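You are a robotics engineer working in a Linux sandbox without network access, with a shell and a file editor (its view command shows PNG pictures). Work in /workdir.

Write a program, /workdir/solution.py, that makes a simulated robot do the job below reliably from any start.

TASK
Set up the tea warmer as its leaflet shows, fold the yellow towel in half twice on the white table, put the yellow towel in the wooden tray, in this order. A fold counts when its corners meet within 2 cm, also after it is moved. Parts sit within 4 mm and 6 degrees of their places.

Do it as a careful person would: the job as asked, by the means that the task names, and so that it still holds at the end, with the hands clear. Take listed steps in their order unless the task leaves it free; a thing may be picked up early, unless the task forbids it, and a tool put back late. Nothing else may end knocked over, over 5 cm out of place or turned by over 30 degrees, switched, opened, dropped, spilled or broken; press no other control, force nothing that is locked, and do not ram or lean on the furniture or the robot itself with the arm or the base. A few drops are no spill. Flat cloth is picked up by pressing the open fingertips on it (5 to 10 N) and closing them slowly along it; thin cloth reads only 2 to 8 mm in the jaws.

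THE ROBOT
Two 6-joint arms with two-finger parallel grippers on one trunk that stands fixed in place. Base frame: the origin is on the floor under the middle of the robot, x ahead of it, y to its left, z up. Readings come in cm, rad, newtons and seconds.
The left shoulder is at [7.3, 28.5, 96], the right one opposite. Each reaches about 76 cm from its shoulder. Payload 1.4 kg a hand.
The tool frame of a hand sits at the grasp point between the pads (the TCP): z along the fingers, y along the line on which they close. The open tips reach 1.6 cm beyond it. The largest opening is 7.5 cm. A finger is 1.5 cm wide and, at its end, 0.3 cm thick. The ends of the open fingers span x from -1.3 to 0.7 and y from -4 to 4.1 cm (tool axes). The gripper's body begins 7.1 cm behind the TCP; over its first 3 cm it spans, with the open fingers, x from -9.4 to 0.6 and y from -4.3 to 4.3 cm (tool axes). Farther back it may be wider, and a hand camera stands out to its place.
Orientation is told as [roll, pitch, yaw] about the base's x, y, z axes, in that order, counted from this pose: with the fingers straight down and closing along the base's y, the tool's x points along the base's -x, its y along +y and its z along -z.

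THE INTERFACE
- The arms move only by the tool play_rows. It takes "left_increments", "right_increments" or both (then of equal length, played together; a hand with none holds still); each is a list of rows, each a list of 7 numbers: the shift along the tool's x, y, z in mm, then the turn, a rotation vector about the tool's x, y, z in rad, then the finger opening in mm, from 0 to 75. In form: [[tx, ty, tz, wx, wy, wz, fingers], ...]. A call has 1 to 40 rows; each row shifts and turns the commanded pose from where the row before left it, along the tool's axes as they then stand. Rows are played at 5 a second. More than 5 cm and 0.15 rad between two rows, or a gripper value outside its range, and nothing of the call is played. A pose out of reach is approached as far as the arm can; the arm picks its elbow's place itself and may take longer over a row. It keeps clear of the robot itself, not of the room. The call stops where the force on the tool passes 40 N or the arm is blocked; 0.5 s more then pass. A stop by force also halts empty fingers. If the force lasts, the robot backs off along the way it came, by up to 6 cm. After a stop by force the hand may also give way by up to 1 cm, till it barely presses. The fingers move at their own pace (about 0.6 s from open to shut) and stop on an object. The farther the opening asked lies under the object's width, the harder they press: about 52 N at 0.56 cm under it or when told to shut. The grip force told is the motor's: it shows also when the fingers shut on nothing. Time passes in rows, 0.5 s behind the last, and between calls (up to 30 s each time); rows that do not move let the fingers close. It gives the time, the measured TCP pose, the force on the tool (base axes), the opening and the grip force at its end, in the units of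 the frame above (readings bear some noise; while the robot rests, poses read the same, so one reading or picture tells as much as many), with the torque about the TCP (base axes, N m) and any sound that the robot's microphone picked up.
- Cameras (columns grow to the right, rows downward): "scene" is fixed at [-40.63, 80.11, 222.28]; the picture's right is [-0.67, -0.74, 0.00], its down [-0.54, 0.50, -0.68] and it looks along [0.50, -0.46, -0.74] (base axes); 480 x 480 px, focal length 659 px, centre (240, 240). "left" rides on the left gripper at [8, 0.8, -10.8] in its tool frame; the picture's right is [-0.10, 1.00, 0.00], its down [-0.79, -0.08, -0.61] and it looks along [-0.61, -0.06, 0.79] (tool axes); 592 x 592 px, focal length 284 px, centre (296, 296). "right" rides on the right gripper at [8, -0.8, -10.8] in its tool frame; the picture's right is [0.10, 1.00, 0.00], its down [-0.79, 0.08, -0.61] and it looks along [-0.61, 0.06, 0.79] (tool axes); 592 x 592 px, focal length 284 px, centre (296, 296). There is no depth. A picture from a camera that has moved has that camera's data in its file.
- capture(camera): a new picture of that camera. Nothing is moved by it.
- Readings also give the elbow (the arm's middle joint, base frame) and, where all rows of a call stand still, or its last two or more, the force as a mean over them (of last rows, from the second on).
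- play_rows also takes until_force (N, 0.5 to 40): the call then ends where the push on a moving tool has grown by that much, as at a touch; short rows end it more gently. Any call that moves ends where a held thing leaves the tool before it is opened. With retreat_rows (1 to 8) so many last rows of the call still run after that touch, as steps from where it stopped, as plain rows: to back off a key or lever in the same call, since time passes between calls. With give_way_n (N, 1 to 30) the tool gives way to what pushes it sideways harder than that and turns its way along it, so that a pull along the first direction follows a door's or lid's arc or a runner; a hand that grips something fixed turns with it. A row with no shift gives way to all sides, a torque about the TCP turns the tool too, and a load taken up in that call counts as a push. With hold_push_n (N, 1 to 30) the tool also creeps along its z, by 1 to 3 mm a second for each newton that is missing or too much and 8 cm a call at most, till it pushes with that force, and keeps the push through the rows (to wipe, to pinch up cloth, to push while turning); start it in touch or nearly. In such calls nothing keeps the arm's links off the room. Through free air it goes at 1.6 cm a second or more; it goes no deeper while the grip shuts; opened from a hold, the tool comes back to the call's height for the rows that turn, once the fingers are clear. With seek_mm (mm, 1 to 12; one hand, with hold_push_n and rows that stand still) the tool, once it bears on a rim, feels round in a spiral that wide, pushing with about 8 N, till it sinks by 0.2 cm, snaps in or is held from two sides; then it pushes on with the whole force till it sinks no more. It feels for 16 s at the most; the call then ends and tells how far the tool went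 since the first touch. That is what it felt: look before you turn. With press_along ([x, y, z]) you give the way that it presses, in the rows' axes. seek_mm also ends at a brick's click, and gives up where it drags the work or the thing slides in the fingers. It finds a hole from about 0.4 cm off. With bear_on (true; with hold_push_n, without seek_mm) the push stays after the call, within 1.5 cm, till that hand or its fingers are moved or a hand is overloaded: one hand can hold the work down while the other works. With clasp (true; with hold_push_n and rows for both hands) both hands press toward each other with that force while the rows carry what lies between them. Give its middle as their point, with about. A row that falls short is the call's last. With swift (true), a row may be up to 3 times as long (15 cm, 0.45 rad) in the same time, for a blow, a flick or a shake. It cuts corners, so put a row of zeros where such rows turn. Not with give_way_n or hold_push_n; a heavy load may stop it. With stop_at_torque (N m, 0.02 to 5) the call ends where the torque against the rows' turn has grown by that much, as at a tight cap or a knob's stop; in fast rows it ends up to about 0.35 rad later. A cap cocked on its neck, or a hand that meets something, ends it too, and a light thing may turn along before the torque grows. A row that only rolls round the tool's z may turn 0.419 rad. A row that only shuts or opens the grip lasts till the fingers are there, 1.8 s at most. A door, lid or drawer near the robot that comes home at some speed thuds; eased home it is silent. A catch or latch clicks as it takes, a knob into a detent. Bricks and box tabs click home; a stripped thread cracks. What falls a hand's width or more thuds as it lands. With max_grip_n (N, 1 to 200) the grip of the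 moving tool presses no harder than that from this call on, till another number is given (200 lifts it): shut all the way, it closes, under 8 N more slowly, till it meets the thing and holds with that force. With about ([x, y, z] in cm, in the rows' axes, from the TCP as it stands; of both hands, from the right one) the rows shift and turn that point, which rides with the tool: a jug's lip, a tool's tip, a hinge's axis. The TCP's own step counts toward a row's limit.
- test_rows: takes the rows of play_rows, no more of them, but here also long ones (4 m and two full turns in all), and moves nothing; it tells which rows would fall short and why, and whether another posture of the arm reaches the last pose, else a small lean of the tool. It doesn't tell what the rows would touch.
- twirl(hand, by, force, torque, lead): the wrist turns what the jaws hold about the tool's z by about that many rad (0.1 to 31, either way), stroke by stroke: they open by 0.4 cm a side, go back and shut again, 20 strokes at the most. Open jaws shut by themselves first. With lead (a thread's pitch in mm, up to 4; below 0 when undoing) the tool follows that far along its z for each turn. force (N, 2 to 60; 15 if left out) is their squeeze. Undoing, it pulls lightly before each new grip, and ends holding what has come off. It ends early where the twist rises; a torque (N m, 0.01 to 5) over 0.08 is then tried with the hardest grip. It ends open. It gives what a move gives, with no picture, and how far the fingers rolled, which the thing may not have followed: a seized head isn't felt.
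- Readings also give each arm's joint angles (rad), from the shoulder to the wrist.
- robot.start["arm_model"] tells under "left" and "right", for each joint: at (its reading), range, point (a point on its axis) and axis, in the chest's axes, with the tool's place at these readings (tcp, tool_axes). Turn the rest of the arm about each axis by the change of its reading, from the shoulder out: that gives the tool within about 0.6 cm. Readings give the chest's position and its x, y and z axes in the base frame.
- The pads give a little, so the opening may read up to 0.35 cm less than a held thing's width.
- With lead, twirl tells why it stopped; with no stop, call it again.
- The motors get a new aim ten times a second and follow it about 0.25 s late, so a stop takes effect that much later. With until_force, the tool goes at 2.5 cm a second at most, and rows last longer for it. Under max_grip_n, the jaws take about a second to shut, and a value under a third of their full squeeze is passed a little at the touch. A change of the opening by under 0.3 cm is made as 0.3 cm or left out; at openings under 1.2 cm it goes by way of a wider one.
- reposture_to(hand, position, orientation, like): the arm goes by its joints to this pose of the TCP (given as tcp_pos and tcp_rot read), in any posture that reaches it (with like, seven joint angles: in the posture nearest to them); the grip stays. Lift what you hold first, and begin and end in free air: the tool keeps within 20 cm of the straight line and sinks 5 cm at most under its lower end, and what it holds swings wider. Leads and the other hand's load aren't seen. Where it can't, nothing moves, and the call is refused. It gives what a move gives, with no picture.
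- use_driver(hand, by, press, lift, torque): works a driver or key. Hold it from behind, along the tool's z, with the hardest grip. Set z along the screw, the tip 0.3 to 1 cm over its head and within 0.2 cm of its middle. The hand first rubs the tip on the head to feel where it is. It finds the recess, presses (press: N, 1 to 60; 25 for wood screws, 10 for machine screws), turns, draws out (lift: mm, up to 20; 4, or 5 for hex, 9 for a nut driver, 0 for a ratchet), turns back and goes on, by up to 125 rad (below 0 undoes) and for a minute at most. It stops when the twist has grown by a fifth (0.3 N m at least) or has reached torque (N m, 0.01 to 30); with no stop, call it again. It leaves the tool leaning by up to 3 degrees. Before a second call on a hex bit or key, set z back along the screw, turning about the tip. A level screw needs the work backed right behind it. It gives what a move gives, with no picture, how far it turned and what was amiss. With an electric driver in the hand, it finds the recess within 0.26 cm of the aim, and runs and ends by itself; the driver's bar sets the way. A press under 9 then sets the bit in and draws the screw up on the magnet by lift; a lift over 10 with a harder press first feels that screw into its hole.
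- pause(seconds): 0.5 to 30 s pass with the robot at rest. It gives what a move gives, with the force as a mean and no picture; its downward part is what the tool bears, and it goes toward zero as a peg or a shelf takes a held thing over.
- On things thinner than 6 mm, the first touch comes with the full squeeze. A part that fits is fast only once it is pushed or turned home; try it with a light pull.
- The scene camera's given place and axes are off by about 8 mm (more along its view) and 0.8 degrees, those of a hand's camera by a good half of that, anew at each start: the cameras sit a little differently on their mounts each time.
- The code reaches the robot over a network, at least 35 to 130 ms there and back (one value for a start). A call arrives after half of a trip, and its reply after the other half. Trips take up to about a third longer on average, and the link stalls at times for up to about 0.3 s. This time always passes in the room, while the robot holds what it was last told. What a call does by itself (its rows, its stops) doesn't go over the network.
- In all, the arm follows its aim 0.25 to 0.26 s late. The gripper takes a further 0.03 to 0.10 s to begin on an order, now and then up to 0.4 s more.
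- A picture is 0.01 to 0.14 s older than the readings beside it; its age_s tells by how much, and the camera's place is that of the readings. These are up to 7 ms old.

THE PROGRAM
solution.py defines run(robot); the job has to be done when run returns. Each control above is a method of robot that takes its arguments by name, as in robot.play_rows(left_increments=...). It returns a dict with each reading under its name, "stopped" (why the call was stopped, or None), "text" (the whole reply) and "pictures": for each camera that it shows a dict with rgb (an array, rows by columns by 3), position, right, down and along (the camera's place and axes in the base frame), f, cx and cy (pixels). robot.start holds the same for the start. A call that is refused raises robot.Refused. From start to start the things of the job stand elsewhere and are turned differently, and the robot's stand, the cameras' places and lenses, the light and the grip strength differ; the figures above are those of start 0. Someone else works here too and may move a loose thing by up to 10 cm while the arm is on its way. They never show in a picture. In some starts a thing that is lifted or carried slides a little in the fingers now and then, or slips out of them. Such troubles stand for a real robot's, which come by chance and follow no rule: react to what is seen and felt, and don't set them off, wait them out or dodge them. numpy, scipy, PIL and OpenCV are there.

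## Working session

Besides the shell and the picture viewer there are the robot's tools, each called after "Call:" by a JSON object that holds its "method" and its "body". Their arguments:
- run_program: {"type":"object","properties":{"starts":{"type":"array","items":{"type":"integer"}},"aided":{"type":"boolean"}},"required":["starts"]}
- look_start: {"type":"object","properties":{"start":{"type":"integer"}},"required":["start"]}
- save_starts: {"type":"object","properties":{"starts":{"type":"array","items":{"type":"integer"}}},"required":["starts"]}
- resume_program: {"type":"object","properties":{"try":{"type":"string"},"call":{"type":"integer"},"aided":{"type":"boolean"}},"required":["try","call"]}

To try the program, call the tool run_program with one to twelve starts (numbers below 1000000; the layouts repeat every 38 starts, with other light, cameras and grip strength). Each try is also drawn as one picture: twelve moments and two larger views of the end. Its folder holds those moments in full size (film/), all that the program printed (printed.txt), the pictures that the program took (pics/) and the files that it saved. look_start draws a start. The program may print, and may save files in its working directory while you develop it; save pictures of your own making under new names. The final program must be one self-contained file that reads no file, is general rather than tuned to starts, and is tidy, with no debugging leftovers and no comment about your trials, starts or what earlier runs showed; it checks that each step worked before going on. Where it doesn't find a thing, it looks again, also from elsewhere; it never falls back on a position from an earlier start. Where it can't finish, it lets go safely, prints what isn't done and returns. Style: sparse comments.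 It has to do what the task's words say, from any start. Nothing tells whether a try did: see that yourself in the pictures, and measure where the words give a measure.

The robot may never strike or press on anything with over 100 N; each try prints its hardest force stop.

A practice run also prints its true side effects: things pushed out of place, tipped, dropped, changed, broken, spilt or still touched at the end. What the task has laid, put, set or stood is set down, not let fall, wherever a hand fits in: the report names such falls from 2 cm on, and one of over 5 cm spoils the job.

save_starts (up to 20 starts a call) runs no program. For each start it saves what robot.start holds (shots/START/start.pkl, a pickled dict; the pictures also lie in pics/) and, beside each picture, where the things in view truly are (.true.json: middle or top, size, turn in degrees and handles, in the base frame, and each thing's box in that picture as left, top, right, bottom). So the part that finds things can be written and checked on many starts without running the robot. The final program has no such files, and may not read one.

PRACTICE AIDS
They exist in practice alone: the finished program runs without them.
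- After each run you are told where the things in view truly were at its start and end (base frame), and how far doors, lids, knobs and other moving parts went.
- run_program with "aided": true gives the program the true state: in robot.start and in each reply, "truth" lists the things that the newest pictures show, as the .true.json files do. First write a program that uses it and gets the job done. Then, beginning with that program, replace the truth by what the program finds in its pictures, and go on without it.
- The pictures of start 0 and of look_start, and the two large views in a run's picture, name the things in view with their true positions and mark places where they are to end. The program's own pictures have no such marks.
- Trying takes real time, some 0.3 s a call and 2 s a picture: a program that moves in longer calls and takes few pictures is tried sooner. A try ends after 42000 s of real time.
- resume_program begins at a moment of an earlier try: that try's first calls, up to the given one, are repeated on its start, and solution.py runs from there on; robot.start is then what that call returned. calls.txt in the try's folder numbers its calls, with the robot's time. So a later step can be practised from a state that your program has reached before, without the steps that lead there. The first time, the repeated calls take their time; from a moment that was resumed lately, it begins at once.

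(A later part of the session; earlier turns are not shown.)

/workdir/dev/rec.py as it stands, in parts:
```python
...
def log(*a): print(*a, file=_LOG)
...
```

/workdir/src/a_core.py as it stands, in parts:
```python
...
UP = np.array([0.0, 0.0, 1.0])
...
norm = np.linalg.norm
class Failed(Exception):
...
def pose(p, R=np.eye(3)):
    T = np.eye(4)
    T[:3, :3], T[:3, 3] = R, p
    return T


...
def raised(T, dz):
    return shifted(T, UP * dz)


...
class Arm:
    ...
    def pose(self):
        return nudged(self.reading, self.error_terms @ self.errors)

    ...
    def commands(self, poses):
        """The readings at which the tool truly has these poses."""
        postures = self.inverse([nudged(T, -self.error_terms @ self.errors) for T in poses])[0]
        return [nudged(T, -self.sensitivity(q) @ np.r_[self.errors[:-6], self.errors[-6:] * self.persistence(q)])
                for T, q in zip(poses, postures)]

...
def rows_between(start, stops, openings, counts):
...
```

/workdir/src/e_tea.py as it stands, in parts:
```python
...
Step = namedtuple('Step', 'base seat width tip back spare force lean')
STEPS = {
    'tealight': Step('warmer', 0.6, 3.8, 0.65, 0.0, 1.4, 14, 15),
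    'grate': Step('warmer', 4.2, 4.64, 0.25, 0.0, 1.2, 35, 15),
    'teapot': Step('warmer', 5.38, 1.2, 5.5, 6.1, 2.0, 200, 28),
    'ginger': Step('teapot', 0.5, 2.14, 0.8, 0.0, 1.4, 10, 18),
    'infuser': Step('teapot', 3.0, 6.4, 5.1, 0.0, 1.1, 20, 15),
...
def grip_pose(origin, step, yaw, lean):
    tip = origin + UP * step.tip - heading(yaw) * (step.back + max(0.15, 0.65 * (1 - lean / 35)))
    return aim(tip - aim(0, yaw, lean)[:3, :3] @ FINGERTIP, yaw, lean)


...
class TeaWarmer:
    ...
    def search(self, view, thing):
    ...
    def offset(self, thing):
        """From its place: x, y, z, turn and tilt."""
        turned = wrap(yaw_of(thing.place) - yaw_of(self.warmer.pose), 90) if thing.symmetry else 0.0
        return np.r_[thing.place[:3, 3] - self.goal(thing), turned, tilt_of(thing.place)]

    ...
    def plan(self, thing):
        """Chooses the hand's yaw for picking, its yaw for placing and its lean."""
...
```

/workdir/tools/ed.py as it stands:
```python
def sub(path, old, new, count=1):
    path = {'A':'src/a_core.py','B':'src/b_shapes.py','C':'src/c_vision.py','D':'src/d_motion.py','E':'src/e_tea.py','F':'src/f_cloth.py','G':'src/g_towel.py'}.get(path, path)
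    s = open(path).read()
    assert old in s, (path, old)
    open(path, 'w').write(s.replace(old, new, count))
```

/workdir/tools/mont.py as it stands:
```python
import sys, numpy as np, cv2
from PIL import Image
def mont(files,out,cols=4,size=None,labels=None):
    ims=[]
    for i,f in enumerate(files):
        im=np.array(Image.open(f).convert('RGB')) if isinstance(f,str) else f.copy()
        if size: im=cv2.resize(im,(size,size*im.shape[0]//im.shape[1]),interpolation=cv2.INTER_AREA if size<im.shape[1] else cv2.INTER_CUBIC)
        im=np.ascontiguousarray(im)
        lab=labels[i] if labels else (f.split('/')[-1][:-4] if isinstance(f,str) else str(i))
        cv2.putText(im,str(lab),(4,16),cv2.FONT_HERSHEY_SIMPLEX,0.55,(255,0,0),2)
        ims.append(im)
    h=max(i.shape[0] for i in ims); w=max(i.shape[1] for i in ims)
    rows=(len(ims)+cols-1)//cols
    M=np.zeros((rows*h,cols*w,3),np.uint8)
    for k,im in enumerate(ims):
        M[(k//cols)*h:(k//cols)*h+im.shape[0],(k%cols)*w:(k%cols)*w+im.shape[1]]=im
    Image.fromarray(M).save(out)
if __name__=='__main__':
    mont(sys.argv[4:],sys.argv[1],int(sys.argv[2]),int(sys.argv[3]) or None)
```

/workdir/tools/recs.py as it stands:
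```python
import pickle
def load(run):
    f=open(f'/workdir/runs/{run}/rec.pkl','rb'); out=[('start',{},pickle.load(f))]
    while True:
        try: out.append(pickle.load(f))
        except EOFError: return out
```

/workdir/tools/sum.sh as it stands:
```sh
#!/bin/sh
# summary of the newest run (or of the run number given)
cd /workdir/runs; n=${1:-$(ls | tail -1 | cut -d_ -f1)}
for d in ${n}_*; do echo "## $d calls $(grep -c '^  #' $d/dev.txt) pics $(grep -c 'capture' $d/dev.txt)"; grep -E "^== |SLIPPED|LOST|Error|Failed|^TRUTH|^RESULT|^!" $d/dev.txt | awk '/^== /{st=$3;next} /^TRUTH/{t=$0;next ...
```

Call:
{"method": "run_program", "body": {"starts": [8,12,5,34,21,28], "aided": true}}

```text
start 8: the program ran to its end; ended at 250 s after 219 calls; force stops 0; side effects: none; picture: runs/017_start8/film.png
truly, at the start (base frame, cm): green tea warmer middle [59.0, -29.5, 76.5], turned -45.0 degrees; tealight middle [46.9, -35.2, 74.8], turned -94.0 degrees; cross grate middle [44.0, -43.0, 74.6], turned -45.0 degrees; green teapot middle [59.1, -52.1, 78.4], turned -179.0 degrees; ginger piece middle [39.8, -36.9, 74.8], turned -99.0 degrees; steel infuser middle [58.0, -40.5, 77.0], turned -90.0 degrees; blooming tea ball middle [40.7, -27.6, 76.0], turned -101.0 degrees; green teapot lid middle [41.6, -58.0, 75.9], turned -88.0 degrees; yellow towel middle [56.5, -2.1, 74.1], its own corners [[40.4, 16.2, 74.2], [41.6, -20.0, 74.3], [71.7, -19.9, 74.1], [70.5, 16.4, 74.1]], 100% lying open; white table top [61.5, -13.0, 74.0], turned -90.0 degrees; towel tray top [57.9, 28.1, 74.5], turned 2.0 degrees; little dish middle [40.7, -27.6, 74.6], turned -101.0 degrees; wooden tray middle [57.9, 28.1, 75.2], turned 2.0 degrees
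truly, at the end (base frame, cm): green tea warmer middle [59.0, -29.5, 76.5], turned -45.0 degrees; tealight middle [59.0, -29.4, 75.4], turned -55.0 degrees; cross grate middle [58.9, -29.5, 78.8], turned -45.0 degrees; green teapot middle [59.0, -29.6, 83.8], turned -135.0 degrees; ginger piece middle [61.9, -29.0, 80.7], turned -76.0 degrees; steel infuser middle [59.1, -29.6, 85.4], turned -152.0 degrees; blooming tea ball middle [59.0, -29.6, 84.4], turned -102.0 degrees; green teapot lid middle [59.2, -29.6, 89.6], turned -69.0 degrees; yellow towel middle [56.5, -2.1, 74.1], its own corners [[40.4, 16.2, 74.2], [41.6, -20.0, 74.3], [71.7, -19.9, 74.1], [70.5, 16.4, 74.1]], 100% lying open; white table top [61.5, -13.0, 74.0], turned -90.0 degrees; little dish middle [40.7, -27.6, 74.6], turned -101.0 degrees; wooden tray middle [57.9, 28.1, 75.2], turned 2.0 degrees

start 12: the program ran to its end; ended at 305 s after 256 calls; force stops 0; side effects: none; picture: runs/017_start12/film.png
truly, at the start (base frame, cm): green tea warmer middle [44.0, -24.5, 76.5], turned -45.0 degrees; tealight middle [32.3, -27.3, 74.8], turned -89.0 degrees; cross grate middle [28.0, -36.6, 74.6], turned -45.0 degrees; green teapot middle [41.5, -46.5, 78.4], turned 179.0 degrees; ginger piece middle [23.8, -34.6, 74.8], turned -93.0 degrees; steel infuser middle [43.0, -35.5, 77.0], turned -90.0 degrees; blooming tea ball middle [27.8, -19.6, 76.0], turned -93.0 degrees; green teapot lid middle [25.7, -55.0, 75.9], turned -112.0 degrees; yellow towel middle [41.5, 2.9, 74.1], its own corners [[25.4, 21.2, 74.2], [26.6, -15.0, 74.3], [56.7, -14.9, 74.1], [55.5, 21.4, 74.1]], 100% lying open; white table top [46.5, -8.0, 74.0], turned -90.0 degrees; towel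 tray top [44.8, 32.6, 74.5], turned 0.0 degrees; little dish middle [27.8, -19.6, 74.6], turned -93.0 degrees; teapot leaflet middle [63.9, -38.0, 85.4], turned -90.0 degrees; wooden tray middle [44.8, 32.6, 75.2], turned 0.0 degrees
truly, at the end (base frame, cm): green tea warmer middle [44.0, -24.5, 76.5], turned -45.0 degrees; tealight middle [44.1, -24.5, 75.4], turned -89.0 degrees; cross grate middle [43.9, -24.6, 78.8], turned -45.0 degrees; green teapot middle [44.1, -24.5, 83.8], turned -175.0 degrees; steel infuser middle [44.4, -24.5, 85.4], turned -94.0 degrees; blooming tea ball middle [44.3, -24.5, 84.4], turned -103.0 degrees; green teapot lid middle [44.5, -24.5, 89.6], turned -92.0 degrees; yellow towel middle [41.5, 2.9, 74.1], its own corners [[25.4, 21.2, 74.2], [26.6, -15.0, 74.3], [56.7, -14.9, 74.1], [55.5, 21.4, 74.1]], 100% lying open; white table top [46.5, -8.0, 74.0], turned -90.0 degrees; towel tray top [44.8, 32.6, 74.5], turned 0.0 degrees; wooden tray middle [44.8, 32.6, 75.2], turned 0.0 degrees; little dish middle [27.8, -19.6, 74.6], turned -93.0 degrees; teapot leaflet middle [63.9, -38.0, 85.4], turned -90.0 degrees; lower tree half middle [35.5, -76.1, 78.7], turned -90.0 degrees

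start 5: the program ran to its end; ended at 254 s after 218 calls; force stops 0; side effects: none; picture: runs/017_start5/film.png
truly, at the start (base frame, cm): green tea warmer middle [49.0, -24.5, 76.5], turned -45.0 degrees; tealight middle [36.1, -27.8, 74.8], turned -87.0 degrees; cross grate middle [33.9, -38.7, 74.6], turned -53.0 degrees; green teapot middle [48.0, -50.8, 78.4], turned 167.0 degrees; ginger piece middle [29.0, -27.9, 74.8], turned -104.0 degrees; steel infuser middle [48.0, -35.5, 77.0], turned -90.0 degrees; blooming tea ball middle [34.0, -21.0, 76.0], turned -88.0 degrees; green teapot lid middle [31.1, -57.7, 75.9], turned 100.0 degrees; yellow towel middle [46.5, 2.9, 74.1], its own corners [[30.4, 21.2, 74.2], [31.6, -15.0, 74.3], [61.7, -14.9, 74.1], [60.5, 21.4, 74.1]], 100% lying open; white table top [51.5, -8.0, 74.0], turned -90.0 degrees; towel tray top [46.8, 33.4, 74.5], turned -2.0 degrees; little dish middle [34.0, -21.0, 74.6], turned -88.0 degrees; lower tree half middle [40.5, -76.1, 78.7], turned -90.0 degrees; gingerbread roof middle [26.5, -80.5, 75.2], turned 0.0 degrees; gingerbread fence middle [35.5, -80.5, 76.9], turned -90.0 degrees; gingerbread wall middle [45.5, -80.5, 78.4], turned -90.0 degrees
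truly, at the end (base frame, cm): green tea warmer middle [49.0, -24.5, 76.5], turned -45.0 degrees; tealight middle [48.9, -24.6, 75.4], turned -67.0 degrees; cross grate middle [49.1, -24.5, 78.8], turned -45.0 degrees; green teapot middle [49.0, -24.8, 83.8], turned -133.0 degrees; ginger piece middle [49.3, -24.7, 80.7], turned -114.0 degrees; steel infuser middle [48.9, -24.9, 85.4], turned -41.0 degrees; blooming tea ball middle [48.8, -25.0, 84.4], turned -88.0 degrees; green teapot lid middle [48.9, -24.8, 89.6], turned 120.0 degrees; yellow towel middle [46.5, 2.9, 74.1], its own corners [[30.4, 21.2, 74.2], [31.6, -15.0, 74.3], [61.7, -14.9, 74.1], [60.5, 21.4, 74.1]], 100% lying open; white table top [51.5, -8.0, 74.0], turned -90.0 degrees; towel tray top [46.8, 33.4, 74.5], turned -2.0 degrees; little dish middle [34.0, -21.0, 74.6], turned -88.0 degrees; wooden tray middle [46.8, 33.4, 75.2], turned -2.0 degrees; lower tree half middle [40.5, -76.1, 78.7], turned -90.0 degrees; teapot leaflet middle [68.9, -38.0, 85.4], turned -90.0 degrees

start 34: the program ran to its end; ended at 226 s after 196 calls; force stops 0; side effects: none; picture: runs/017_start34/film.png
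truly, at the start (base frame, cm): green tea warmer middle [59.0, -14.5, 76.5], turned -45.0 degrees; tealight middle [46.7, -18.7, 74.8], turned -90.0 degrees; cross grate middle [43.4, -26.0, 74.6], turned -40.0 degrees; green teapot middle [58.9, -37.0, 78.4], turned 180.0 degrees; ginger piece middle [47.7, -27.3, 74.8], turned -78.0 degrees; steel infuser middle [58.0, -25.5, 77.0], turned -90.0 degrees; blooming tea ball middle [45.4, -9.0, 76.0], turned -86.0 degrees; green teapot lid middle [42.7, -44.3, 75.9], turned 121.0 degrees; yellow towel middle [56.5, 12.9, 74.1], its own corners [[40.4, 31.2, 74.2], [41.6, -5.0, 74.3], [71.7, -4.9, 74.1], [70.5, 31.4, 74.1]], 100% lying open; white table top [61.5, 2.0, 74.0], turned -90.0 degrees; towel tray top [54.1, 43.7, 74.5], turned 1.0 degrees; gingerbread roof middle [36.5, -70.5, 75.2], turned 0.0 degrees; little dish middle [45.4, -9.0, 74.6], turned -86.0 degrees; lower tree half middle [50.5, -66.1, 78.7], turned -90.0 degrees; gingerbread fence middle [45.5, -70.5, 76.9], turned -90.0 degrees; pointed tree half middle [50.5, -74.9, 79.0], turned -90.0 degrees
truly, at the end (base frame, cm): green tea warmer middle [59.0, -14.5, 76.5], turned -45.0 degrees; tealight middle [59.0, -14.4, 75.4], turned -150.0 degrees; cross grate middle [59.0, -14.5, 78.8], turned -45.0 degrees; green teapot middle [59.1, -14.7, 83.8], turned -135.0 degrees; ginger piece middle [62.1, -13.5, 80.7], turned -69.0 degrees; steel infuser middle [59.1, -14.6, 85.4], turned -99.0 degrees; blooming tea ball middle [59.0, -14.6, 84.4], turned -96.0 degrees; green teapot lid middle [59.3, -14.5, 89.6], turned 141.0 degrees; yellow towel middle [56.5, 12.9, 74.1], its own corners [[40.4, 31.2, 74.2], [41.6, -5.0, 74.3], [71.7, -4.9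, 74.1], [70.5, 31.4, 74.1]], 100% lying open; white table top [61.5, 2.0, 74.0], turned -90.0 degrees; towel tray top [54.1, 43.7, 74.5], turned 1.0 degrees; wooden tray middle [54.1, 43.7, 75.2], turned 1.0 degrees; gingerbread roof middle [36.5, -70.5, 75.2], turned 0.0 degrees; lower tree half middle [50.5, -66.1, 78.7], turned -90.0 degrees; gingerbread fence middle [45.5, -70.5, 76.9], turned -90.0 degrees; little dish middle [45.4, -9.0, 74.6], turned -86.0 degrees

start 21: the program ran to its end; ended at 221 s after 200 calls; force stops 0; side effects: none; picture: runs/017_start21/film.png
truly, at the start (base frame, cm): green tea warmer middle [44.0, -34.5, 76.5], turned -45.0 degrees; tealight middle [30.9, -38.8, 74.8], turned -85.0 degrees; cross grate middle [28.5, -45.0, 74.6], turned -45.0 degrees; green teapot middle [43.1, -58.6, 78.4], turned 177.0 degrees; ginger piece middle [23.2, -43.4, 74.8], turned -89.0 degrees; steel infuser middle [43.0, -45.5, 77.0], turned -90.0 degrees; blooming tea ball middle [26.4, -30.9, 76.0], turned -97.0 degrees; green teapot lid middle [22.2, -63.9, 75.9], turned -162.0 degrees; yellow towel middle [41.5, -7.1, 74.1], its own corners [[25.4, 11.2, 74.2], [26.6, -25.0, 74.3], [56.7, -24.9, 74.1], [55.5, 11.4, 74.1]], 100% lying open; white table top [46.5, -18.0, 74.0], turned -90.0 degrees; towel tray top [40.1, 22.3, 74.5], turned -1.0 degrees; little dish middle [26.4, -30.9, 74.6], turned -97.0 degrees; teapot leaflet middle [63.9, -48.0, 85.4], turned -90.0 degrees; wooden tray middle [40.1, 22.3, 75.2], turned -1.0 degrees
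truly, at the end (base frame, cm): green tea warmer middle [44.0, -34.5, 76.5], turned -45.0 degrees; tealight middle [43.9, -34.5, 75.4], turned -26.0 degrees; cross grate middle [44.0, -34.6, 78.8], turned -45.0 degrees; green teapot middle [43.9, -34.6, 83.8], turned -135.0 degrees; ginger piece middle [23.2, -43.4, 74.8], turned -89.0 degrees; steel infuser middle [43.0, -45.5, 77.0], turned -90.0 degrees; blooming tea ball middle [26.4, -30.9, 76.0], turned -97.0 degrees; green teapot lid middle [22.2, -63.9, 75.9], turned -162.0 degrees; yellow towel middle [41.5, -7.1, 74.1], its own corners [[25.4, 11.2, 74.2], [26.6, -25.0, 74.3], [56.7, -24.9, 74.1], [55.5, 11.4, 74.1]], 100% lying open; white table top [46.5, -18.0, 74.0], turned -90.0 degrees; towel tray top [40.1, 22.3, 74.5], turned -1.0 degrees; little dish middle [26.4, -30.9, 74.6], turned -97.0 degrees; wooden tray middle [40.1, 22.3, 75.2], turned -1.0 degrees; teapot leaflet middle [63.9, -48.0, 85.4], turned -90.0 degrees; lower tree half middle [35.5, -86.1, 78.7], turned -90.0 degrees
File "solution.py", line 1243, in place
    raise Failed('the %s is not in its place' % thing.name)
<run_path>.Failed: the ginger is not in its place

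start 28: the program ran to its end; ended at 268 s after 230 calls; force stops 0; side effects: none; picture: runs/017_start28/film.png
truly, at the start (base frame, cm): green tea warmer middle [52.1, -23.1, 76.5], turned -2.0 degrees; tealight middle [39.2, -28.3, 74.8], turned -104.0 degrees; cross grate middle [33.0, -36.8, 74.6], turned -38.0 degrees; green teapot middle [48.8, -46.8, 78.4], turned -179.0 degrees; ginger piece middle [40.3, -22.8, 74.8], turned -74.0 degrees; steel infuser middle [48.6, -35.1, 77.0], turned -87.0 degrees; blooming tea ball middle [32.7, -19.6, 76.0], turned -103.0 degrees; green teapot lid middle [33.0, -54.1, 75.9], turned -5.0 degrees; yellow towel middle [46.5, 2.9, 74.1], its own corners [[30.4, 21.2, 74.2], [31.6, -15.0, 74.3], [61.7, -14.9, 74.1], [60.5, 21.4, 74.1]], 100% lying open; white table top [51.5, -8.0, 74.0], turned -90.0 degrees; towel tray top [46.7, 33.0, 74.5], turned 2.0 degrees; little dish middle [32.7, -19.6, 74.6], turned -103.0 degrees; wooden tray middle [46.7, 33.0, 75.2], turned 2.0 degrees
truly, at the end (base frame, cm): green tea warmer middle [52.1, -23.1, 76.5], turned -2.0 degrees; tealight middle [52.2, -23.1, 75.4], turned -104.0 degrees; cross grate middle [52.0, -23.1, 78.8], turned -2.0 degrees; green teapot middle [52.2, -23.1, 83.8], turned 177.0 degrees; ginger piece middle [52.5, -23.1, 80.7], turned -82.0 degrees; steel infuser middle [52.2, -23.1, 85.4], turned -75.0 degrees; blooming tea ball middle [52.1, -23.2, 84.4], turned -103.0 degrees; green teapot lid middle [52.1, -23.1, 89.6], turned 16.0 degrees; yellow towel middle [46.5, 2.9, 74.1], its own corners [[30.4, 21.2, 74.2], [31.6, -15.0, 74.3], [61.7, -14.9, 74.1], [60.5, 21.4, 74.1]], 100% lying open; white table top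 [51.5, -8.0, 74.0], turned -90.0 degrees; towel tray top [46.7, 33.0, 74.5], turned 2.0 degrees; wooden tray middle [46.7, 33.0, 75.2], turned 2.0 degrees; little dish middle [32.7, -19.6, 74.6], turned -103.0 degrees; lower tree half middle [40.5, -76.1, 78.7], turned -90.0 degrees; teapot leaflet middle [68.9, -38.0, 85.4], turned -90.0 degrees
```

```bash
cd /workdir && tools/sum.sh; grep -n "STATE" runs/017*/dev.txt; awk '/== step ginger/{f=1} f' runs/017_start21/dev.txt | head -34 | cut -c1-190; echo; awk '/== step teapot/{f=1} /== step ginger/{f=0} f' runs/017_start12/dev.txt | grep -v capture | cut -c1-170 | grep -E "plan|hover|down|PLACED|study|LOST|wide|gripped|TRUTH|!"
```

```text
## 017_start12 calls 256 pics 112
infuser: ! not seated infuser
infuser:    LOST warmer [ 43.98 -24.83] None
infuser: ! warmer moved
TRUTH teali:0.1,0.0,0.0 | grate:-0.1,-0.1,-0.0 y0 | teapo:0.3,0.0,-0.0 y-40 | ginge:0.5,-0.2,0.0 | infus:0.4,0.0,0.0 | ball:0.3,0.0,0.3 t4 | lid:0.5,0.0,0.1
## 017_start21 calls 200 pics 77
teapot:    SLIPPED teapot
ginger:    LOST ball [ 28.37 -30.09] [ 28.37 -30.09]
ginger:    LOST ball [ 28.37 -30.09] [ 28.37 -30.09]
ginger:    LOST ball [ 28.37 -30.09] [ 28.37 -30.09]
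ginger:    LOST ball [ 28.37 -30.1 ] [ 28.37 -30.1 ]
ginger:    LOST ball [ 28.36 -30.1 ] [ 28.36 -30.1 ]
ginger:    LOST ball [ 28.36 -30.1 ] [ 28.36 -30.1 ]
ginger:    LOST ball [ 28.37 -30.09] [ 28.37 -30.09]
ginger:    LOST ball [ 28.37 -30.09] [ 28.37 -30.09]
ginger:    LOST ball [ 28.37 -30.09] [ 28.37 -30.09]
ginger:    LOST ball [ 28.37 -30.09] [ 28.37 -30.09]
ginger:    LOST ball [ 28.37 -30.09] [ 28.37 -30.09]
ginger:    LOST ball [ 28.37 -30.09] [ 28.37 -30.09]
ginger:    LOST ball [ 28.37 -30.09] [ 28.37 -30.09]
ginger:    LOST ball [ 28.37 -30.09] [ 28.37 -30.09]
ginger:    LOST ball [ 28.37 -30.09] [ 28.37 -30.09]
ginger:    LOST ball [ 28.37 -30.09] [ 28.37 -30.09]
ginger:    LOST ball [ 28.37 -30.09] [ 28.37 -30.09]
ginger:    LOST ball [ 28.37 -30.09] [ 28.37 -30.09]
ginger:     raise Failed('the %s is not in its place' % thing.name)
ginger: <run_path>.Failed: the ginger is not in its place
TRUTH teali:-0.1,0.0,0.0 | grate:0.0,-0.1,-0.0 y0 | teapo:0.0,0.0,-0.0 y0
## 017_start28 calls 230 pics 98
teapot:    LOST teapot [ 49.23 -46.01] [ 48.1  -48.74]
teapot:    LOST teapot [ 48.13 -48.74] [ 46.19 -53.21]
TRUTH teali:0.1,0.0,0.0 | grate:-0.1,0.0,-0.0 y0 | teapo:0.3,-0.0,-0.0 y-1 | ginge:0.4,0.0,0.0 | infus:0.1,0.0,0.0 | ball:0.0,-0.1,0.3 t3 | lid:0.0,0.0,0.1
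## 017_start34 calls 196 pics 87
grate:    LOST infuser [ 58.48 -25.66] [ 58.48 -25.66]
grate:    LOST infuser [ 58.46 -25.66] [ 66.53 -26.7 ]
TRUTH teali:0.0,0.1,0.0 | grate:0.0,0.0,-0.0 y0 | teapo:0.2,-0.1,-0.0 y0 | ginge:3.1,1.0,0.0 t180 | infus:0.1,-0.1,0.0 | ball:0.0,-0.1,0.3 t1 | lid:0.3,0.0,0.1
## 017_start5 calls 218 pics 95
TRUTH teali:-0.1,-0.1,0.0 | grate:0.1,0.0,-0.0 y0 | teapo:0.1,-0.2,-0.0 y2 | ginge:0.3,-0.2,0.0 | infus:-0.1,-0.4,0.0 | ball:-0.2,-0.5,0.3 t1 | lid:-0.1,-0.3,0.1
## 017_start8 calls 219 pics 94
TRUTH teali:0.0,0.1,0.0 | grate:-0.1,0.0,-0.0 y0 | teapo:0.1,0.0,-0.0 y0 | ginge:2.9,0.5,0.0 t180 | infus:0.1,-0.1,0.0 | ball:0.0,-0.1,0.3 t1 | lid:0.2,-0.1,0.1
runs/017_start12/dev.txt:522:STATE state.pkl call 256
runs/017_start28/dev.txt:452:STATE state.pkl call 230
runs/017_start34/dev.txt:399:STATE state.pkl call 196
runs/017_start5/dev.txt:421:STATE state.pkl call 218
runs/017_start8/dev.txt:423:STATE state.pkl call 219
== step ginger
   plan ginger 9.56 [ 0.  0. 20.] 
  #123 t152 r n13 [ 23.63 -41.95  82.1 ] [  3. -16.   0.] F [-0.4, -0.5, 0.8] w 3.51 0.0    2.7s
   travel right [ 25.21 -42.78  82.49] 0 height 90.7 miss [-0.48  0.08 -0.28]
  #124 capture {'camera': 'right'} 0.6s
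     met warme:0.84/32 ball:0.67/51 ginge:0.97/36 infus:0.68/38  
  #125 t154 r n4 [ 23.04 -41.63  78.3 ] [  3. -15.   1.] F [-0.4, -1.5, 0.9] w 3.51 0.1    1.0s
  #126 capture {'camera': 'right'} 0.7s
     wide ball 0.0 0.0
     met warme:0.67/9 ginge:0.98/41 lost ['ball']
   LOST ball [ 28.37 -30.09] [ 28.37 -30.09]
  #127 t155 r n2 [ 23.05 -41.57  78.15] [  3. -15.   1.] F [-1.3, 0.1, -0.1] w 3.51 0.0    0.8s
  #128 capture {'camera': 'right'} 0.6s
     wide ball 0.0 0.0
     met warme:0.50/10 ginge:0.97/39 lost ['ball']
   LOST ball [ 28.37 -30.09] [ 28.37 -30.09]
  #129 t156 r n3 [ 23.04 -41.58  78.15] [  3. -15.   1.] F [-0.1, 0.0, 1.3] w 3.51 0.1    0.8s
  #130 t157 r n4 [ 23.05 -41.6   78.1 ] [  3. -15.   1.] F [-0.7, -0.2, 0.7] w 3.51 0.1    0.8s
  #131 t158 r n4 [ 23.05 -41.6   78.1 ] [  3. -15.   1.] F [-0.9, -0.3, 1.2] w 3.51 0.1    0.5s
  #132 t159 r n4 [ 23.05 -41.6   78.1 ] [  3. -15.   1.] F [-0.2, -1.6, 0.2] w 3.51 0.1    0.6s
  #133 t160 r n4 [ 23.05 -41.6   78.1 ] [  3. -15.   1.] F [-1.2, -0.5, 0.5] w 3.51 0.1    0.5s
  #134 capture {'camera': 'right'} 0.6s
     wide ball 0.0 0.0
     met warme:0.56/9 ginge:0.93/42 lost ['ball']
   LOST ball [ 28.37 -30.09] [ 28.37 -30.09]
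  #135 t161 r n3 [ 22.89 -41.5   81.81] [  3. -15.   0.] F [-0.5, -0.2, -1.4] w 3.51 0.0    1.1s
   plan ginger 9.56 [ 0.  0. 20.] 
  #136 t164 r n5 [ 23.18 -41.78  82.1 ] [  3. -15.   0.] F [-0.5, 0.5, -0.3] w 3.51 0.1    1.6s
   travel right [ 25.15 -42.72  82.49] 0 height 82.5 miss [-0.05 -0.01 -0.14]
  #137 capture {'camera': 'right'} 0.6s
     met warme:0.73/33 ball:0.66/47 ginge:0.95/37 infus:0.70/30  
  #138 t166 r n4 [ 23.24 -42.01  78.59] [  3. -15.   1.] F [0.2, 0.4, 0.8] w 3.51 0.1    1.0s
  #139 capture {'camera': 'right'} 0.6s
     wide ball 0.0 0.0

   study teapot 178.2 [np.float64(-4.0)]
   plan teapot 12.08 [-1.84 44.18 30.  ] {np.int64(0): np.float64(0.8798383662733198), np.int64(1): np.float64(0.8798383662733198)}
   gripped 1.12
   hover [ 0.15 -0.2   1.02  0.14  0.82]
   hover [0.15 0.12 0.81 0.5  0.43]
   hover [-0.18  0.09  0.23 -0.02  0.46]
   hover [-0.02 -0.06  0.34  0.01  0.37]
   down [ 0.34 -0.02  0.16 -0.04  0.92] drop 0.0 None
   hover [-0.29  0.04  0.76 -0.03  0.61]
   hover [-0.03 -0.08  0.25  0.05  0.17]
   down [-0.01 -0.13  0.1  -0.04  0.27] drop 0.0 None
   PLACED teapot [ 0.13 -0.14  0.03  1.14  0.09]
TRUTH teali:0.1,0.0,0.0 | grate:-0.1,-0.1,-0.0 y0 | teapo:0.1,-0.2,-0.0 y0
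```

```bash
cd /workdir && awk '/== step ginger/{f=1} /== step ball/{f=0} f' runs/017_start12/dev.txt | grep -v capture | cut -c1-150 | awk '/== step infuser/{g=1} g||/TRUTH|plan|PLACED/' | head -64; grep -B12 SLIPPED runs/017_start21/dev.txt | grep -v capture| cut -c1-260
```

```text
   plan ginger 8.56 [50. 10. 10.] 
   PLACED teapot [ 0.13 -0.15  0.04  0.93  0.27]
TRUTH teali:0.1,0.0,0.0 | grate:-0.1,-0.1,-0.0 y0 | teapo:0.1,-0.2,-0.0 y0 | ginge:0.4,-0.1,0.0
== step infuser
   plan infuser 8.26 [-50.   0.   0.] 
  #134 t162 r n14 [ 43.27 -35.5   87.17] [ -1.  -1. -49.] F [1.4, -0.4, 1.3] w 7.5 0.0    3.9s
   travel right [ 42.9  -35.81  86.65] -50 height 94.0 miss [-0.33  0.02 -0.58]
     met warme:0.49/49 teapo:0.89/183 lid:0.80/20 infus:0.97/157  
  #136 t164 r n5 [ 42.73 -35.38  83.11] [ -1.  -1. -49.] F [1.0, 0.4, 0.5] w 7.5 0.1    1.2s
     met warme:0.78/55 teapo:0.85/138 infus:0.92/164  
  #138 t165 r n2 [ 42.83 -35.41  81.5 ] [ -2.  -1. -49.] F [0.1, 0.1, 0.9] w 7.5 0.0    0.7s
     met warme:0.76/54 teapo:0.72/120 infus:0.86/176  
  #140 t166 r n1 [ 42.73 -35.29  80.46] [ -2.  -0. -49.] F [-1.1, 0.2, 0.1] w 7.5 0.0    0.7s
     met warme:0.75/59 teapo:0.65/121 infus:0.87/184  
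  #142 t168 r n4 [ 42.96 -35.35  80.41] [ -2.  -1. -49.] F [0.2, 0.5, -0.4] w 7.5 0.1    1.1s
  #143 t170 r n4 [ 42.94 -35.39  80.78] [ -2.  -1. -49.] F [0.3, -0.2, -0.5] w 7.5 0.1    1.0s
  #144 t170 r n1 [ 42.92 -35.36  80.66] [ -2.  -1. -49.] F [-0.1, -0.3, 0.5] w 7.5 0.1    0.6s
   at grip [-0.02  0.04 -0.05]
  #145 t172 r n3 [ 42.86 -35.31  80.57] [ -2.  -1. -49.] F [-0.2, 0.4, -0.2] w 6.21 17.1 {'max_grip_n': 20}   1.8s
   gripped 6.21
     met warme:0.75/55 teapo:0.69/130 infus:0.89/157  
  #147 t174 r n4 [ 42.71 -35.3   82.05] [ -2.  -0. -49.] F [1.3, -1.2, -1.3] w 6.21 16.4    1.6s
     met warme:0.76/58 teapo:0.75/122 infus:0.90/161  
  #149 t179 r n18 [ 44.27 -24.39  96.95] [-1. -4.  1.] F [2.6, 0.1, 0.5] w 6.21 16.5    4.8s
   travel right [ 44.11 -24.93  96.77] 0 height 98.3 miss [-0.17 -0.17 -0.17]
     met warme:0.47/17 teapo:0.94/148 infus:0.94/156  
  #151 t180 r n2 [ 44.01 -24.7   95.97] [-2. -0.  1.] F [1.3, 0.2, -0.3] w 6.21 16.7    1.2s
     met warme:0.78/9 teapo:0.94/126 infus:0.95/156  
   hover [-0.01  0.05  7.13  0.    0.2 ]
  #153 t181 r n2 [ 44.04 -24.65  95.03] [-2. -0.  1.] F [0.9, 0.1, -0.7] w 6.21 16.4    1.2s
  #154 t182 r n1 [ 44.06 -24.75  95.01] [-2. -0.  1.] F [0.7, 1.0, -0.2] w 6.21 16.4    0.9s
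     met warme:1.00/8 teapo:0.89/131 infus:0.95/158  
   hover [0.14 0.04 6.18 0.   0.39]
  #156 t183 r n1 [ 43.92 -24.79  94.89] [-2.  0.  1.] F [3.2, 1.4, 1.0] w 6.21 16.7    0.9s
     met warme:1.00/9 teapo:0.96/106 infus:0.93/158  
   hover [-0.11 -0.01  6.08  0.    0.68]
     met warme:1.00/8 teapo:0.96/107 infus:0.96/158  
   hover [-0.1  -0.02  6.07  0.    0.77]
  #159 t186 r n5 [ 43.85 -24.99  93.64] [-2. -0.  1.] F [3.6, 0.3, 0.3] w 6.21 16.4 {'until_force': 7}   2.8s
  #160 t188 r n6 [ 43.97 -24.8   92.27] [-2. -1.  1.] F [0.8, -0.9, 0.1] w 6.21 16.1 {'until_force': 7}   2.1s
  #161 t189 r n6 [ 43.88 -24.84  90.63] [-2.  0.  1.] F [0.0, 0.4, 0.2] w 6.21 16.2 {'until_force': 7}   2.2s
  #162 t191 r n6 [ 43.9  -24.88  89.75] [-2. -0.  1.] F [1.5, -0.6, 5.0] w 6.21 16.5 {'until_force': 7}   2.6s
     met warme:0.52/25 teapo:0.97/110 infus:0.99/158  
  #164 t193 r n3 [ 43.91 -24.78  89.74] [-2. -0.  1.] F [0.8, 0.2, 4.4] w 6.21 16.6 {'until_force': 7}   2.3s
     met warme:0.77/22 teapo:0.94/114 infus:1.00/158  
   down [-0.09 -0.17  0.79  0.    0.09] drop 0.2 None
  #166 t194 r n2 [ 43.87 -24.82  89.84] [-2.  0.  1.] F [0.5, -0.6, -0.1] w 7.01 0.1    1.9s
  #167 t197 r n10 [ 44.   -24.83  97.91] [-1. -3.  1.] F [1.1, 0.5, 0.2] w 7.01 0.1    1.9s
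     met warme:0.82/17 teapo:0.98/139 infus:0.99/141  
   PLACED infuser [-0.2  -0.22  0.2   0.    0.26]
! not seated infuser
   plan infuser 3.88 [50. 10. 10.] 
  #169 t202 r n12 [ 43.8  -25.1   95.55] [-2. -9. 51.] F [2.5, 1.2, 0.7] w 7.5 0.0    2.7s
   travel right [ 43.65 -25.46  95.33] 50 height 98.1 miss [-0.11 -0.02 -0.24]
     met warme:0.84/31 teapo:0.70/129 ball:1.00/43 infus:0.93/151  
  #171 t203 r n4 [ 43.8  -25.03  92.  ] [-1. -8. 51.] F [-0.9, 0.5, -0.5] w 7.5 0.0    1.1s
     met warme:0.88/34 teapo:0.73/135 ball:1.00/48 infus:0.72/164  
  #173 t204 r n2 [ 43.95 -25.09  90.32] [-1. -9. 51.] F [-0.3, 0.5, -0.1] w 7.5 0.1    0.9s
     met warme:0.86/44 teapo:0.65/127 ball:1.00/52 infus:0.75/168  
  #175 t206 r n2 [ 43.85 -25.11  89.32] [-1. -8. 50.] F [0.0, -0.2, 1.1] w 7.5 0.0    1.9s
     met warme:0.88/49 teapo:0.67/121 ball:1.00/56 infus:0.85/178  
   at grip [ 0.03 -0.05 -0.07]
  #177 t208 r n3 [ 43.67 -25.16  89.34] [-1. -8. 50.] F [-1.2, 0.3, 1.3] w 6.52 17.8 {'max_grip_n': 20}   4.6s
   gripped 6.52
     met warme:0.94/51 grate:1.00/18 teapo:0.96/108 infus:0.84/113  
   at grip [ 0.05 -0.08  0.11]
  #85 t105 r n3 [ 37.29 -56.56  80.24] [  3. -25.  -2.] F [-1.9, 0.7, 0.5] w 1.11 54.4 {'max_grip_n': 200}   1.6s
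   gripped 1.11
     met warme:0.89/53 grate:1.00/16 teapo:0.97/89 infus:0.84/112  
  #87 t107 r n4 [ 36.36 -55.88  80.86] [  4. -23.  -3.] F [1.8, -2.1, -4.1] w 1.11 53.8    1.9s
  #88 t108 r n4 [ 36.86 -56.41  81.97] [  3. -24.  -2.] F [0.3, -0.3, -3.8] w 1.11 54.0    2.0s
  #89 t109 r n1 [ 37.21 -56.6   82.28] [  2. -25.  -2.] F [0.6, 0.1, -3.8] w 1.11 54.3    1.1s
     met warme:0.94/69 grate:1.00/23 teapo:0.99/88 infus:0.78/118  
  #91 t111 r n14 [ 38.16 -57.29  90.  ] [  0. -29.  -1.] F [0.2, 1.1, -0.7] w 0.0 41.6  stopped in row 3 (right hand): the held thing left the tool; the commanded pose is now the measured one  1.5s
   SLIPPED teapot
```

```bash
cd /workdir && python - <<'EOF'
import sys; sys.path.insert(0,'tools')
from ed import sub
sub('A', "X - [14.8, 38, 82.8]", "X - [14.8, 44, 82.8]")
sub('D', '''    def move(self, arm, T,''', '''    def reaches(self, arm, T):
        rows = rows_between(arm.reading, arm.commands([raised(T, 3), raised(T, -0.3)]), [arm.opening] * 2, [1, 1])
        return 'row 2' not in self.robot.test_rows(**{arm.side + '_increments': rows})['text']

    def move(self, arm, T,''')
sub('E', "best, known, access = (0.0, None), {}, {}", "plans, known, access = [], {}, {}")
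sub('E', '''            if total.max() > best[0]:
                best = total.max(), (yaw, yaws[total.argmax()], lean)
        log('   plan', thing.name, round(best[0], 2), np.array(best[1]), access or '')
        return best[1]
''', '''            plans.append((total.max(), yaw, yaws[total.argmax()], lean))
        for merit, yaw, place_yaw, lean in sorted(plans, reverse=True):
            log('   plan', thing.name, round(merit, 2), np.array([yaw, place_yaw, lean]), access or '')
            if merit > 0 and self.worker.reaches(self.arm, grip_pose(thing.pose[:3, 3], step, yaw, lean)):
                return yaw, place_yaw, lean
        raise Failed('no room to grip the ' + thing.name)
''')
sub('E', '''            plan = self.plan(thing)
            if plan is None:
                raise Failed('no room to grip the ' + thing.name)
            yaw, place_yaw, lean = plan
''', '''            yaw, place_yaw, lean = self.plan(thing)
''')
sub('E', '''        step = STEPS[thing.name]
        return self.things[step.base].pose[:3, 3] + UP * step.seat
''', '''        """The part's seat, as near to the warmer's axis as its play there allows."""
        step = STEPS[thing.name]
        base = self.things[step.base].pose[:3, 3]
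        return base + np.clip(self.warmer.pose[:3, 3] - base, -0.1, 0.1) * [1, 1, 0] + UP * step.seat
''')
sub('E', "return norm(offset[:2]) < 0.3 and abs(offset[2]) < 0.25 and abs(offset[3]) < 4 and offset[4] < 4",
         "across = 0.28 if thing.name == 'teapot' else 0.5  # the other parts are centred by their seats\n                return norm(offset[:2]) < across and abs(offset[2]) < 0.35 and abs(offset[3]) < 4 and offset[4] < 4.5")
sub('E', "    def search(self, view, thing):", "    def search(self, view, thing, needed):")
sub('E', "TABLE + 0.3 * (thing.name == 'ball'))", "TABLE + 0.3 * (thing.name == 'ball'), needed)")
sub('E', '''            if (doubtful or former is None) and not self.search(view, thing) and thing not in (*watched, self.warmer):
                thing.pose = former
''', '''            urgent = former is None or thing in (*watched, self.warmer)
            if (doubtful or former is None) and not self.search(view, thing, 0.42 if urgent else 0.7) and not urgent:
                thing.pose = former
''')
sub('E', "'infuser': Step('teapot', 3.0, 6.4, 5.1,", "'infuser': Step('teapot', 3.0, 6.4, 5.25,")
EOF
python - <<'EOF'
import sys; sys.path.insert(0,'/workdir/tools')
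from recs import load
R=load('016_start12')
print({r[2]['text'][:300] for r in R[1:400:37]})
EOF
grep -n "cand infuser" runs/017_start34/dev.txt; python tools/mont.py view/m.png 3 592 runs/017_start5/pics/$(ls runs/017_start5/pics | grep scene.png | tail -1) runs/017_start8/pics/$(ls runs/017_start8/pics | grep scene.png | tail -1) runs/017_start12/pics/$(ls runs/017_start12/pics | grep scene.png | tail -1); cat dev/x_simple.py
```

```text
{'clock: 3.1\nleft_tcp_pos: [26.98, 40.24, 98.99]\nleft_tcp_rot: [0.004, -0.173, 0.0]\nleft_force: [0.4, -0.2, 0.2]\nleft_mean force: [-0.73, -0.2, -0.43]\nleft_wrist_torque: [0.03, 0.02, -0.03]\nleft_width: 7.5\nleft_finger_force: 0.1\nleft_joint angles: [-0.426, -0.141, 0.0, 1.901, 1.223, 1.503, -0.421]\nlef'}
15:     cand infuser [ 57.8 -25.8  74. ] 0.83 0.66
16:     cand infuser [ 41.4 -13.8  74. ] 0.58 0.22
17:     cand infuser [ 71.8 -37.4  74. ] 0.46 0.3
23:     cand infuser [ 40.6 -15.   74. ] 0.57 0.37
28:     cand infuser [ 41.  -11.8  74. ] 0.45 0.39
33:     cand infuser [ 58.6 -25.8  74. ] 0.97 0.74
101:     cand infuser [ 67.  -26.6  74. ] 0.53 0.71
102:     cand infuser [ 54.2 -27.8  74. ] 0.46 0.42
103:     cand infuser [ 40.6 -15.4  74. ] 0.46 0.22
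127:     cand infuser [ 66.6 -26.6  74. ] 0.91 0.89

class B:
    def __init__(s, robot):
        s.r = robot; s.arm = {h: Arm(robot.start, h) for h in ('left', 'right')}
    def go(s, speed=3., n=1, open=None, **k):
        paths = {h: k.pop(h) for h in ('left', 'right') if h in k}
        paths = {h: p if isinstance(p, list) else [p] for h, p in paths.items()}
        cnt = 0
        for h, p in paths.items():
            a = s.arm[h]
            if open is not None: a.opening = open
            cnt = np.maximum(cnt, [max(n, np.ceil(norm(g[:3]) / speed), np.ceil(norm(g[3:]) / .12)) for g in map(gap, [a.reading] + p, p)]).astype(int)
            room = a.inverse(p)[1]
            if room.min() < 0: log('  reach', h, room)
        rows = {h: rows_between(s.arm[h].reading, p, [s.arm[h].opening] * len(p), cnt) for h, p in paths.items()}
        for i in range(0, sum(cnt), 40): s.play({h: r[i:i + 40] for h, r in rows.items()}, **k)
    def play(s, rows, **k):
        r = s.r.play_rows(**{h + '_increments': v for h, v in rows.items()}, **k)
        for a in s.arm.values(): a.read(r)
        s.last = r
        return r
    def grip(s, hands, ws, **k):
        for h in hands: s.arm[h].opening = ws[-1]
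        return s.play({h: [[0, 0, 0, 0, 0, 0, float(w * 10)] for w in ws] for h in hands}, **k)
    def look(s, *cams):
        for c in cams: s.r.capture(camera=c)
        t = s.r.truth['yellow towel']; log('TOWEL', {k: v for k, v in t.items() if k not in ('name', 'box', 'corners')})
        return np.array(t['own_corners'])
```

View /workdir/view/m.png

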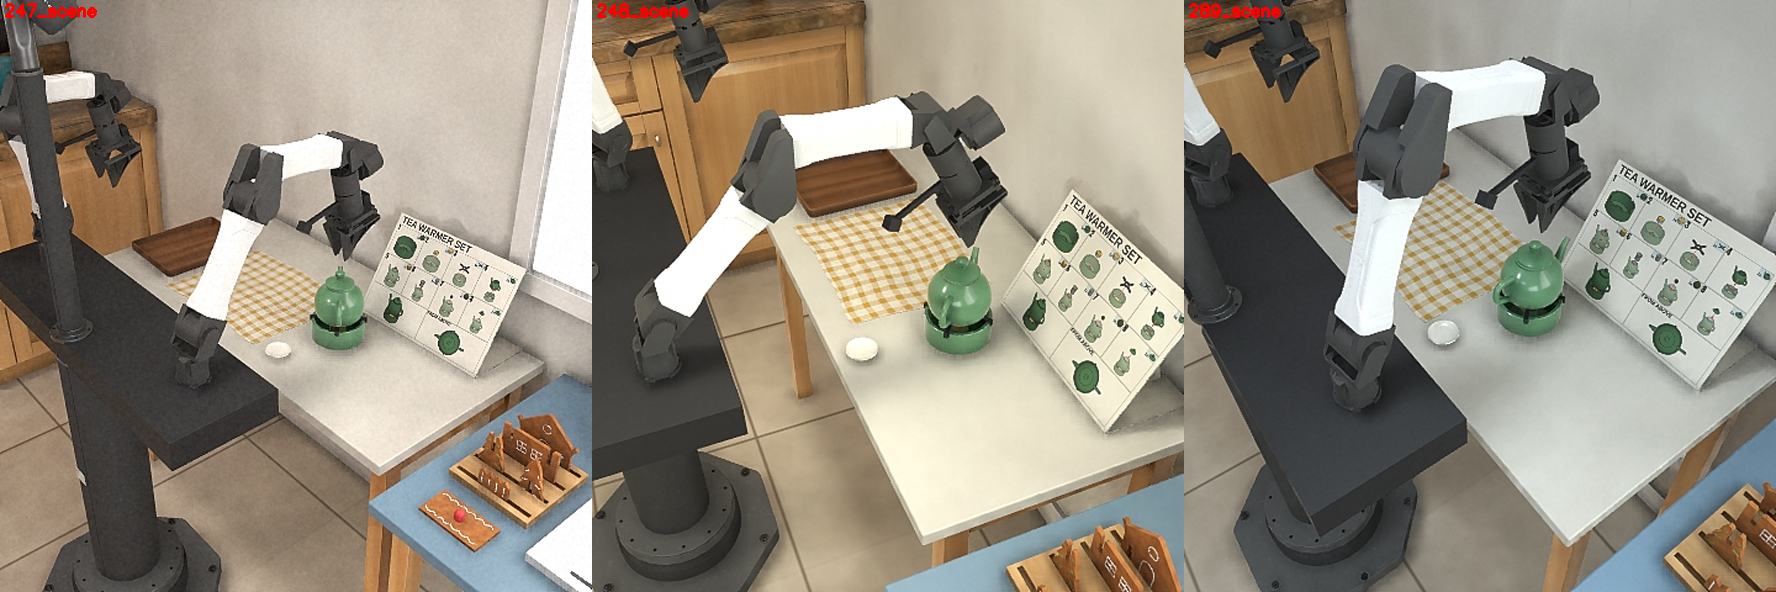

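```bash
cd /workdir && cat dev/x1.py; cut -c1-200 runs/008*/dev.txt | grep -v capture | head -40; ls runs/008*/pics/*.png | xargs -n1 basename | tr '\n' ' '
```

```text
def run(robot):
    robot = Rec(robot); b = B(robot); H = ('left', 'right')
    C = b.look(); L, R = C[0], C[1]
    P = {'left': L + [2, -4, 0], 'right': R + [2, 4, 0]}
    for p in P.values(): p[2] = 74
    at = lambda d, lean=15: {h: aim(P[h] + d, 0, lean) for h in H}
    b.go(**at([0, 0, 15])); b.look(*H)
    b.go(**at([0, 0, 3.5]), open=4.); b.look(*H)
    for h in H:
        b.go(**{h: at([0, 0, 0])[h]}, speed=.3, until_force=4)
        b.look(h)
        r = b.grip([h], [4.] * 5, hold_push_n=7); log(r['text'])
        r = b.grip([h], list(np.linspace(4, 0, 11)) + [0, 0], hold_push_n=7); log(r['text'])
        b.look(h)
    b.go(**at([0, 0, 6]), speed=1); b.look('scene', *H)
    b.go(**at([-4, 0, 10]), speed=1.5); b.look('scene', *H)
    b.go(**at([6, 0, 14]), speed=1.5); b.look('scene', *H)
    b.go(**at([15, 0, 9], 20), speed=1.5); b.look('scene', *H)
    b.go(**at([22, 0, 3], 30), speed=1.5); b.look('scene', *H)
    b.grip(H, [1, 2, 3, 3]); b.look('scene', *H)
    b.go(**at([12, 0, 18], 20), speed=1.5); b.look('scene', *H)
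TOWEL {'centre': [51.5, -2.1, 74.1], 'top_z': 74.3, 'own_corners': [[35.4, 16.2, 74.2], [36.6, -20.0, 74.3], [66.7, -19.9, 74.1], [65.5, 16.4, 74.1]], 'lies_open': 1.0}
  #1 t3 l n14 [37.38 12.19 88.96] [  0. -15.   0.] F [0.1, -1.2, -0.4] w 7.51 0.0    2.0s
  #1 t3 r n14 [ 38.55 -15.92  89.08] [  0. -15.  -0.] F [-0.9, 0.0, 0.6] w 7.51 0.1    2.0s
TOWEL {'centre': [51.5, -2.1, 74.1], 'top_z': 74.3, 'own_corners': [[35.4, 16.2, 74.2], [36.6, -20.0, 74.3], [66.7, -19.9, 74.1], [65.5, 16.4, 74.1]], 'lies_open': 1.0}
  #4 t5 l n4 [37.59 12.01 77.77] [ -0. -16.  -0.] F [0.3, -0.9, 1.0] w 4.0 0.1    0.8s
  #4 t5 r n4 [ 38.74 -15.98  77.79] [  0. -16.  -0.] F [-0.6, 0.1, 0.0] w 4.0 0.1    0.8s
TOWEL {'centre': [51.5, -2.1, 74.1], 'top_z': 74.3, 'own_corners': [[35.4, 16.2, 74.2], [36.6, -20.0, 74.3], [66.7, -19.9, 74.1], [65.5, 16.4, 74.1]], 'lies_open': 1.0}
  #7 t7 l n13 [37.51 12.13 76.51] [ -0. -16.  -0.] F [-0.7, 0.4, 1.4] w 4.0 0.0 {'until_force': 4} stopped in row 7 (left hand): the force on the tool changed by as much as was asked; the commanded po
TOWEL {'centre': [51.5, -2.1, 74.1], 'top_z': 74.3, 'own_corners': [[35.4, 16.3, 74.2], [36.6, -20.0, 74.3], [66.7, -19.8, 74.1], [65.4, 16.4, 74.1]], 'lies_open': 1.0}
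  #9 t9 l n5 [37.72 12.15 76.39] [ -0. -15.  -0.] F [-2.7, 0.1, 6.2] w 4.0 0.0 {'hold_push_n': 7}   3.4s
clock: 8.6
left_tcp_pos: [37.72, 12.15, 76.39]
left_tcp_rot: [-0.007, -0.265, -0.005]
left_force: [-2.7, 0.1, 6.2]
left_mean force: [-2.08, 0.5, 4.68]
left_wrist_torque: [-0.09, 0.04, -0.05]
left_width: 4.0
left_finger_force: 0.0
left_joint angles: [0.511, 0.571, 0.0, 2.002, 0.332, 1.693, 0.49]
left_elbow: [20.2, 21.99, 118.2]
right_tcp_pos: [38.73, -15.94, 77.81]
right_tcp_rot: [0.005, -0.272, -0.003]
right_force: [0.0, -0.2, -0.2]
right_mean force: [-0.17, -0.05, 0.27]
right_wrist_torque: [-0.01, -0.02, 0.01]
right_width: 4.0
right_finger_force: 0.1
right_joint angles: [0.405, 0.506, 0.0, 2.039, 0.344, 1.672, 0.394]
right_elbow: [19.59, -24.1, 119.1]
left joints allow a turn about the tool's z of: [2.618, -1.571]
chest position: [-0.0, 0.0, 96.0]
chest axes: [[1.0, 0.0, 0.0001], [0.0, 1.0, 0.0], [-0.0001, 0.0, 1.0]]
  #10 t12 l n13 [38.29 11.57 76.21] [ -2. -16.   0.] F [-1.5, -0.8, 8.3] w 0.0 39.9 {'hold_push_n': 7}   7.9s
clock: 11.9
left_tcp_pos: [38.29, 11.57, 76.21]
left_tcp_rot: [-0.028, -0.283, 0.002]
left_force: [-1.5, -0.8, 8.3]
left_mean force: [-1.74, 0.21, 7.46]
left_wrist_torque: [0.04, 0.05, -0.01]
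left_width: 0.0
000_left.png 000_right.png 000_scene.png 002_left.png 003_right.png 005_left.png 006_right.png 009_left.png 012_left.png 015_right.png 019_right.png 021_scene.png 022_left.png 023_right.png 025_scene.png 026_left.png 027_right.png 029_scene.png 030_left.png 031_right.png 033_scene.png 034_left.png 035_right.png 037_scene.png 038_left.png 039_right.png 041_scene.png 042_left.png 043_right.png 045_scene.png 046_left.png 047_right.png 
```

```bash
cd /workdir && P=runs/008_start0/pics; python tools/mont.py view/m.png 4 450 $P/015_right.png $P/019_right.png $P/023_right.png $P/031_right.png $P/035_right.png $P/039_right.png $P/043_right.png $P/047_right.png $P/029_scene.png $P/033_scene.png $P/037_scene.png $P/045_scene.png
```

```text
(no output)
```

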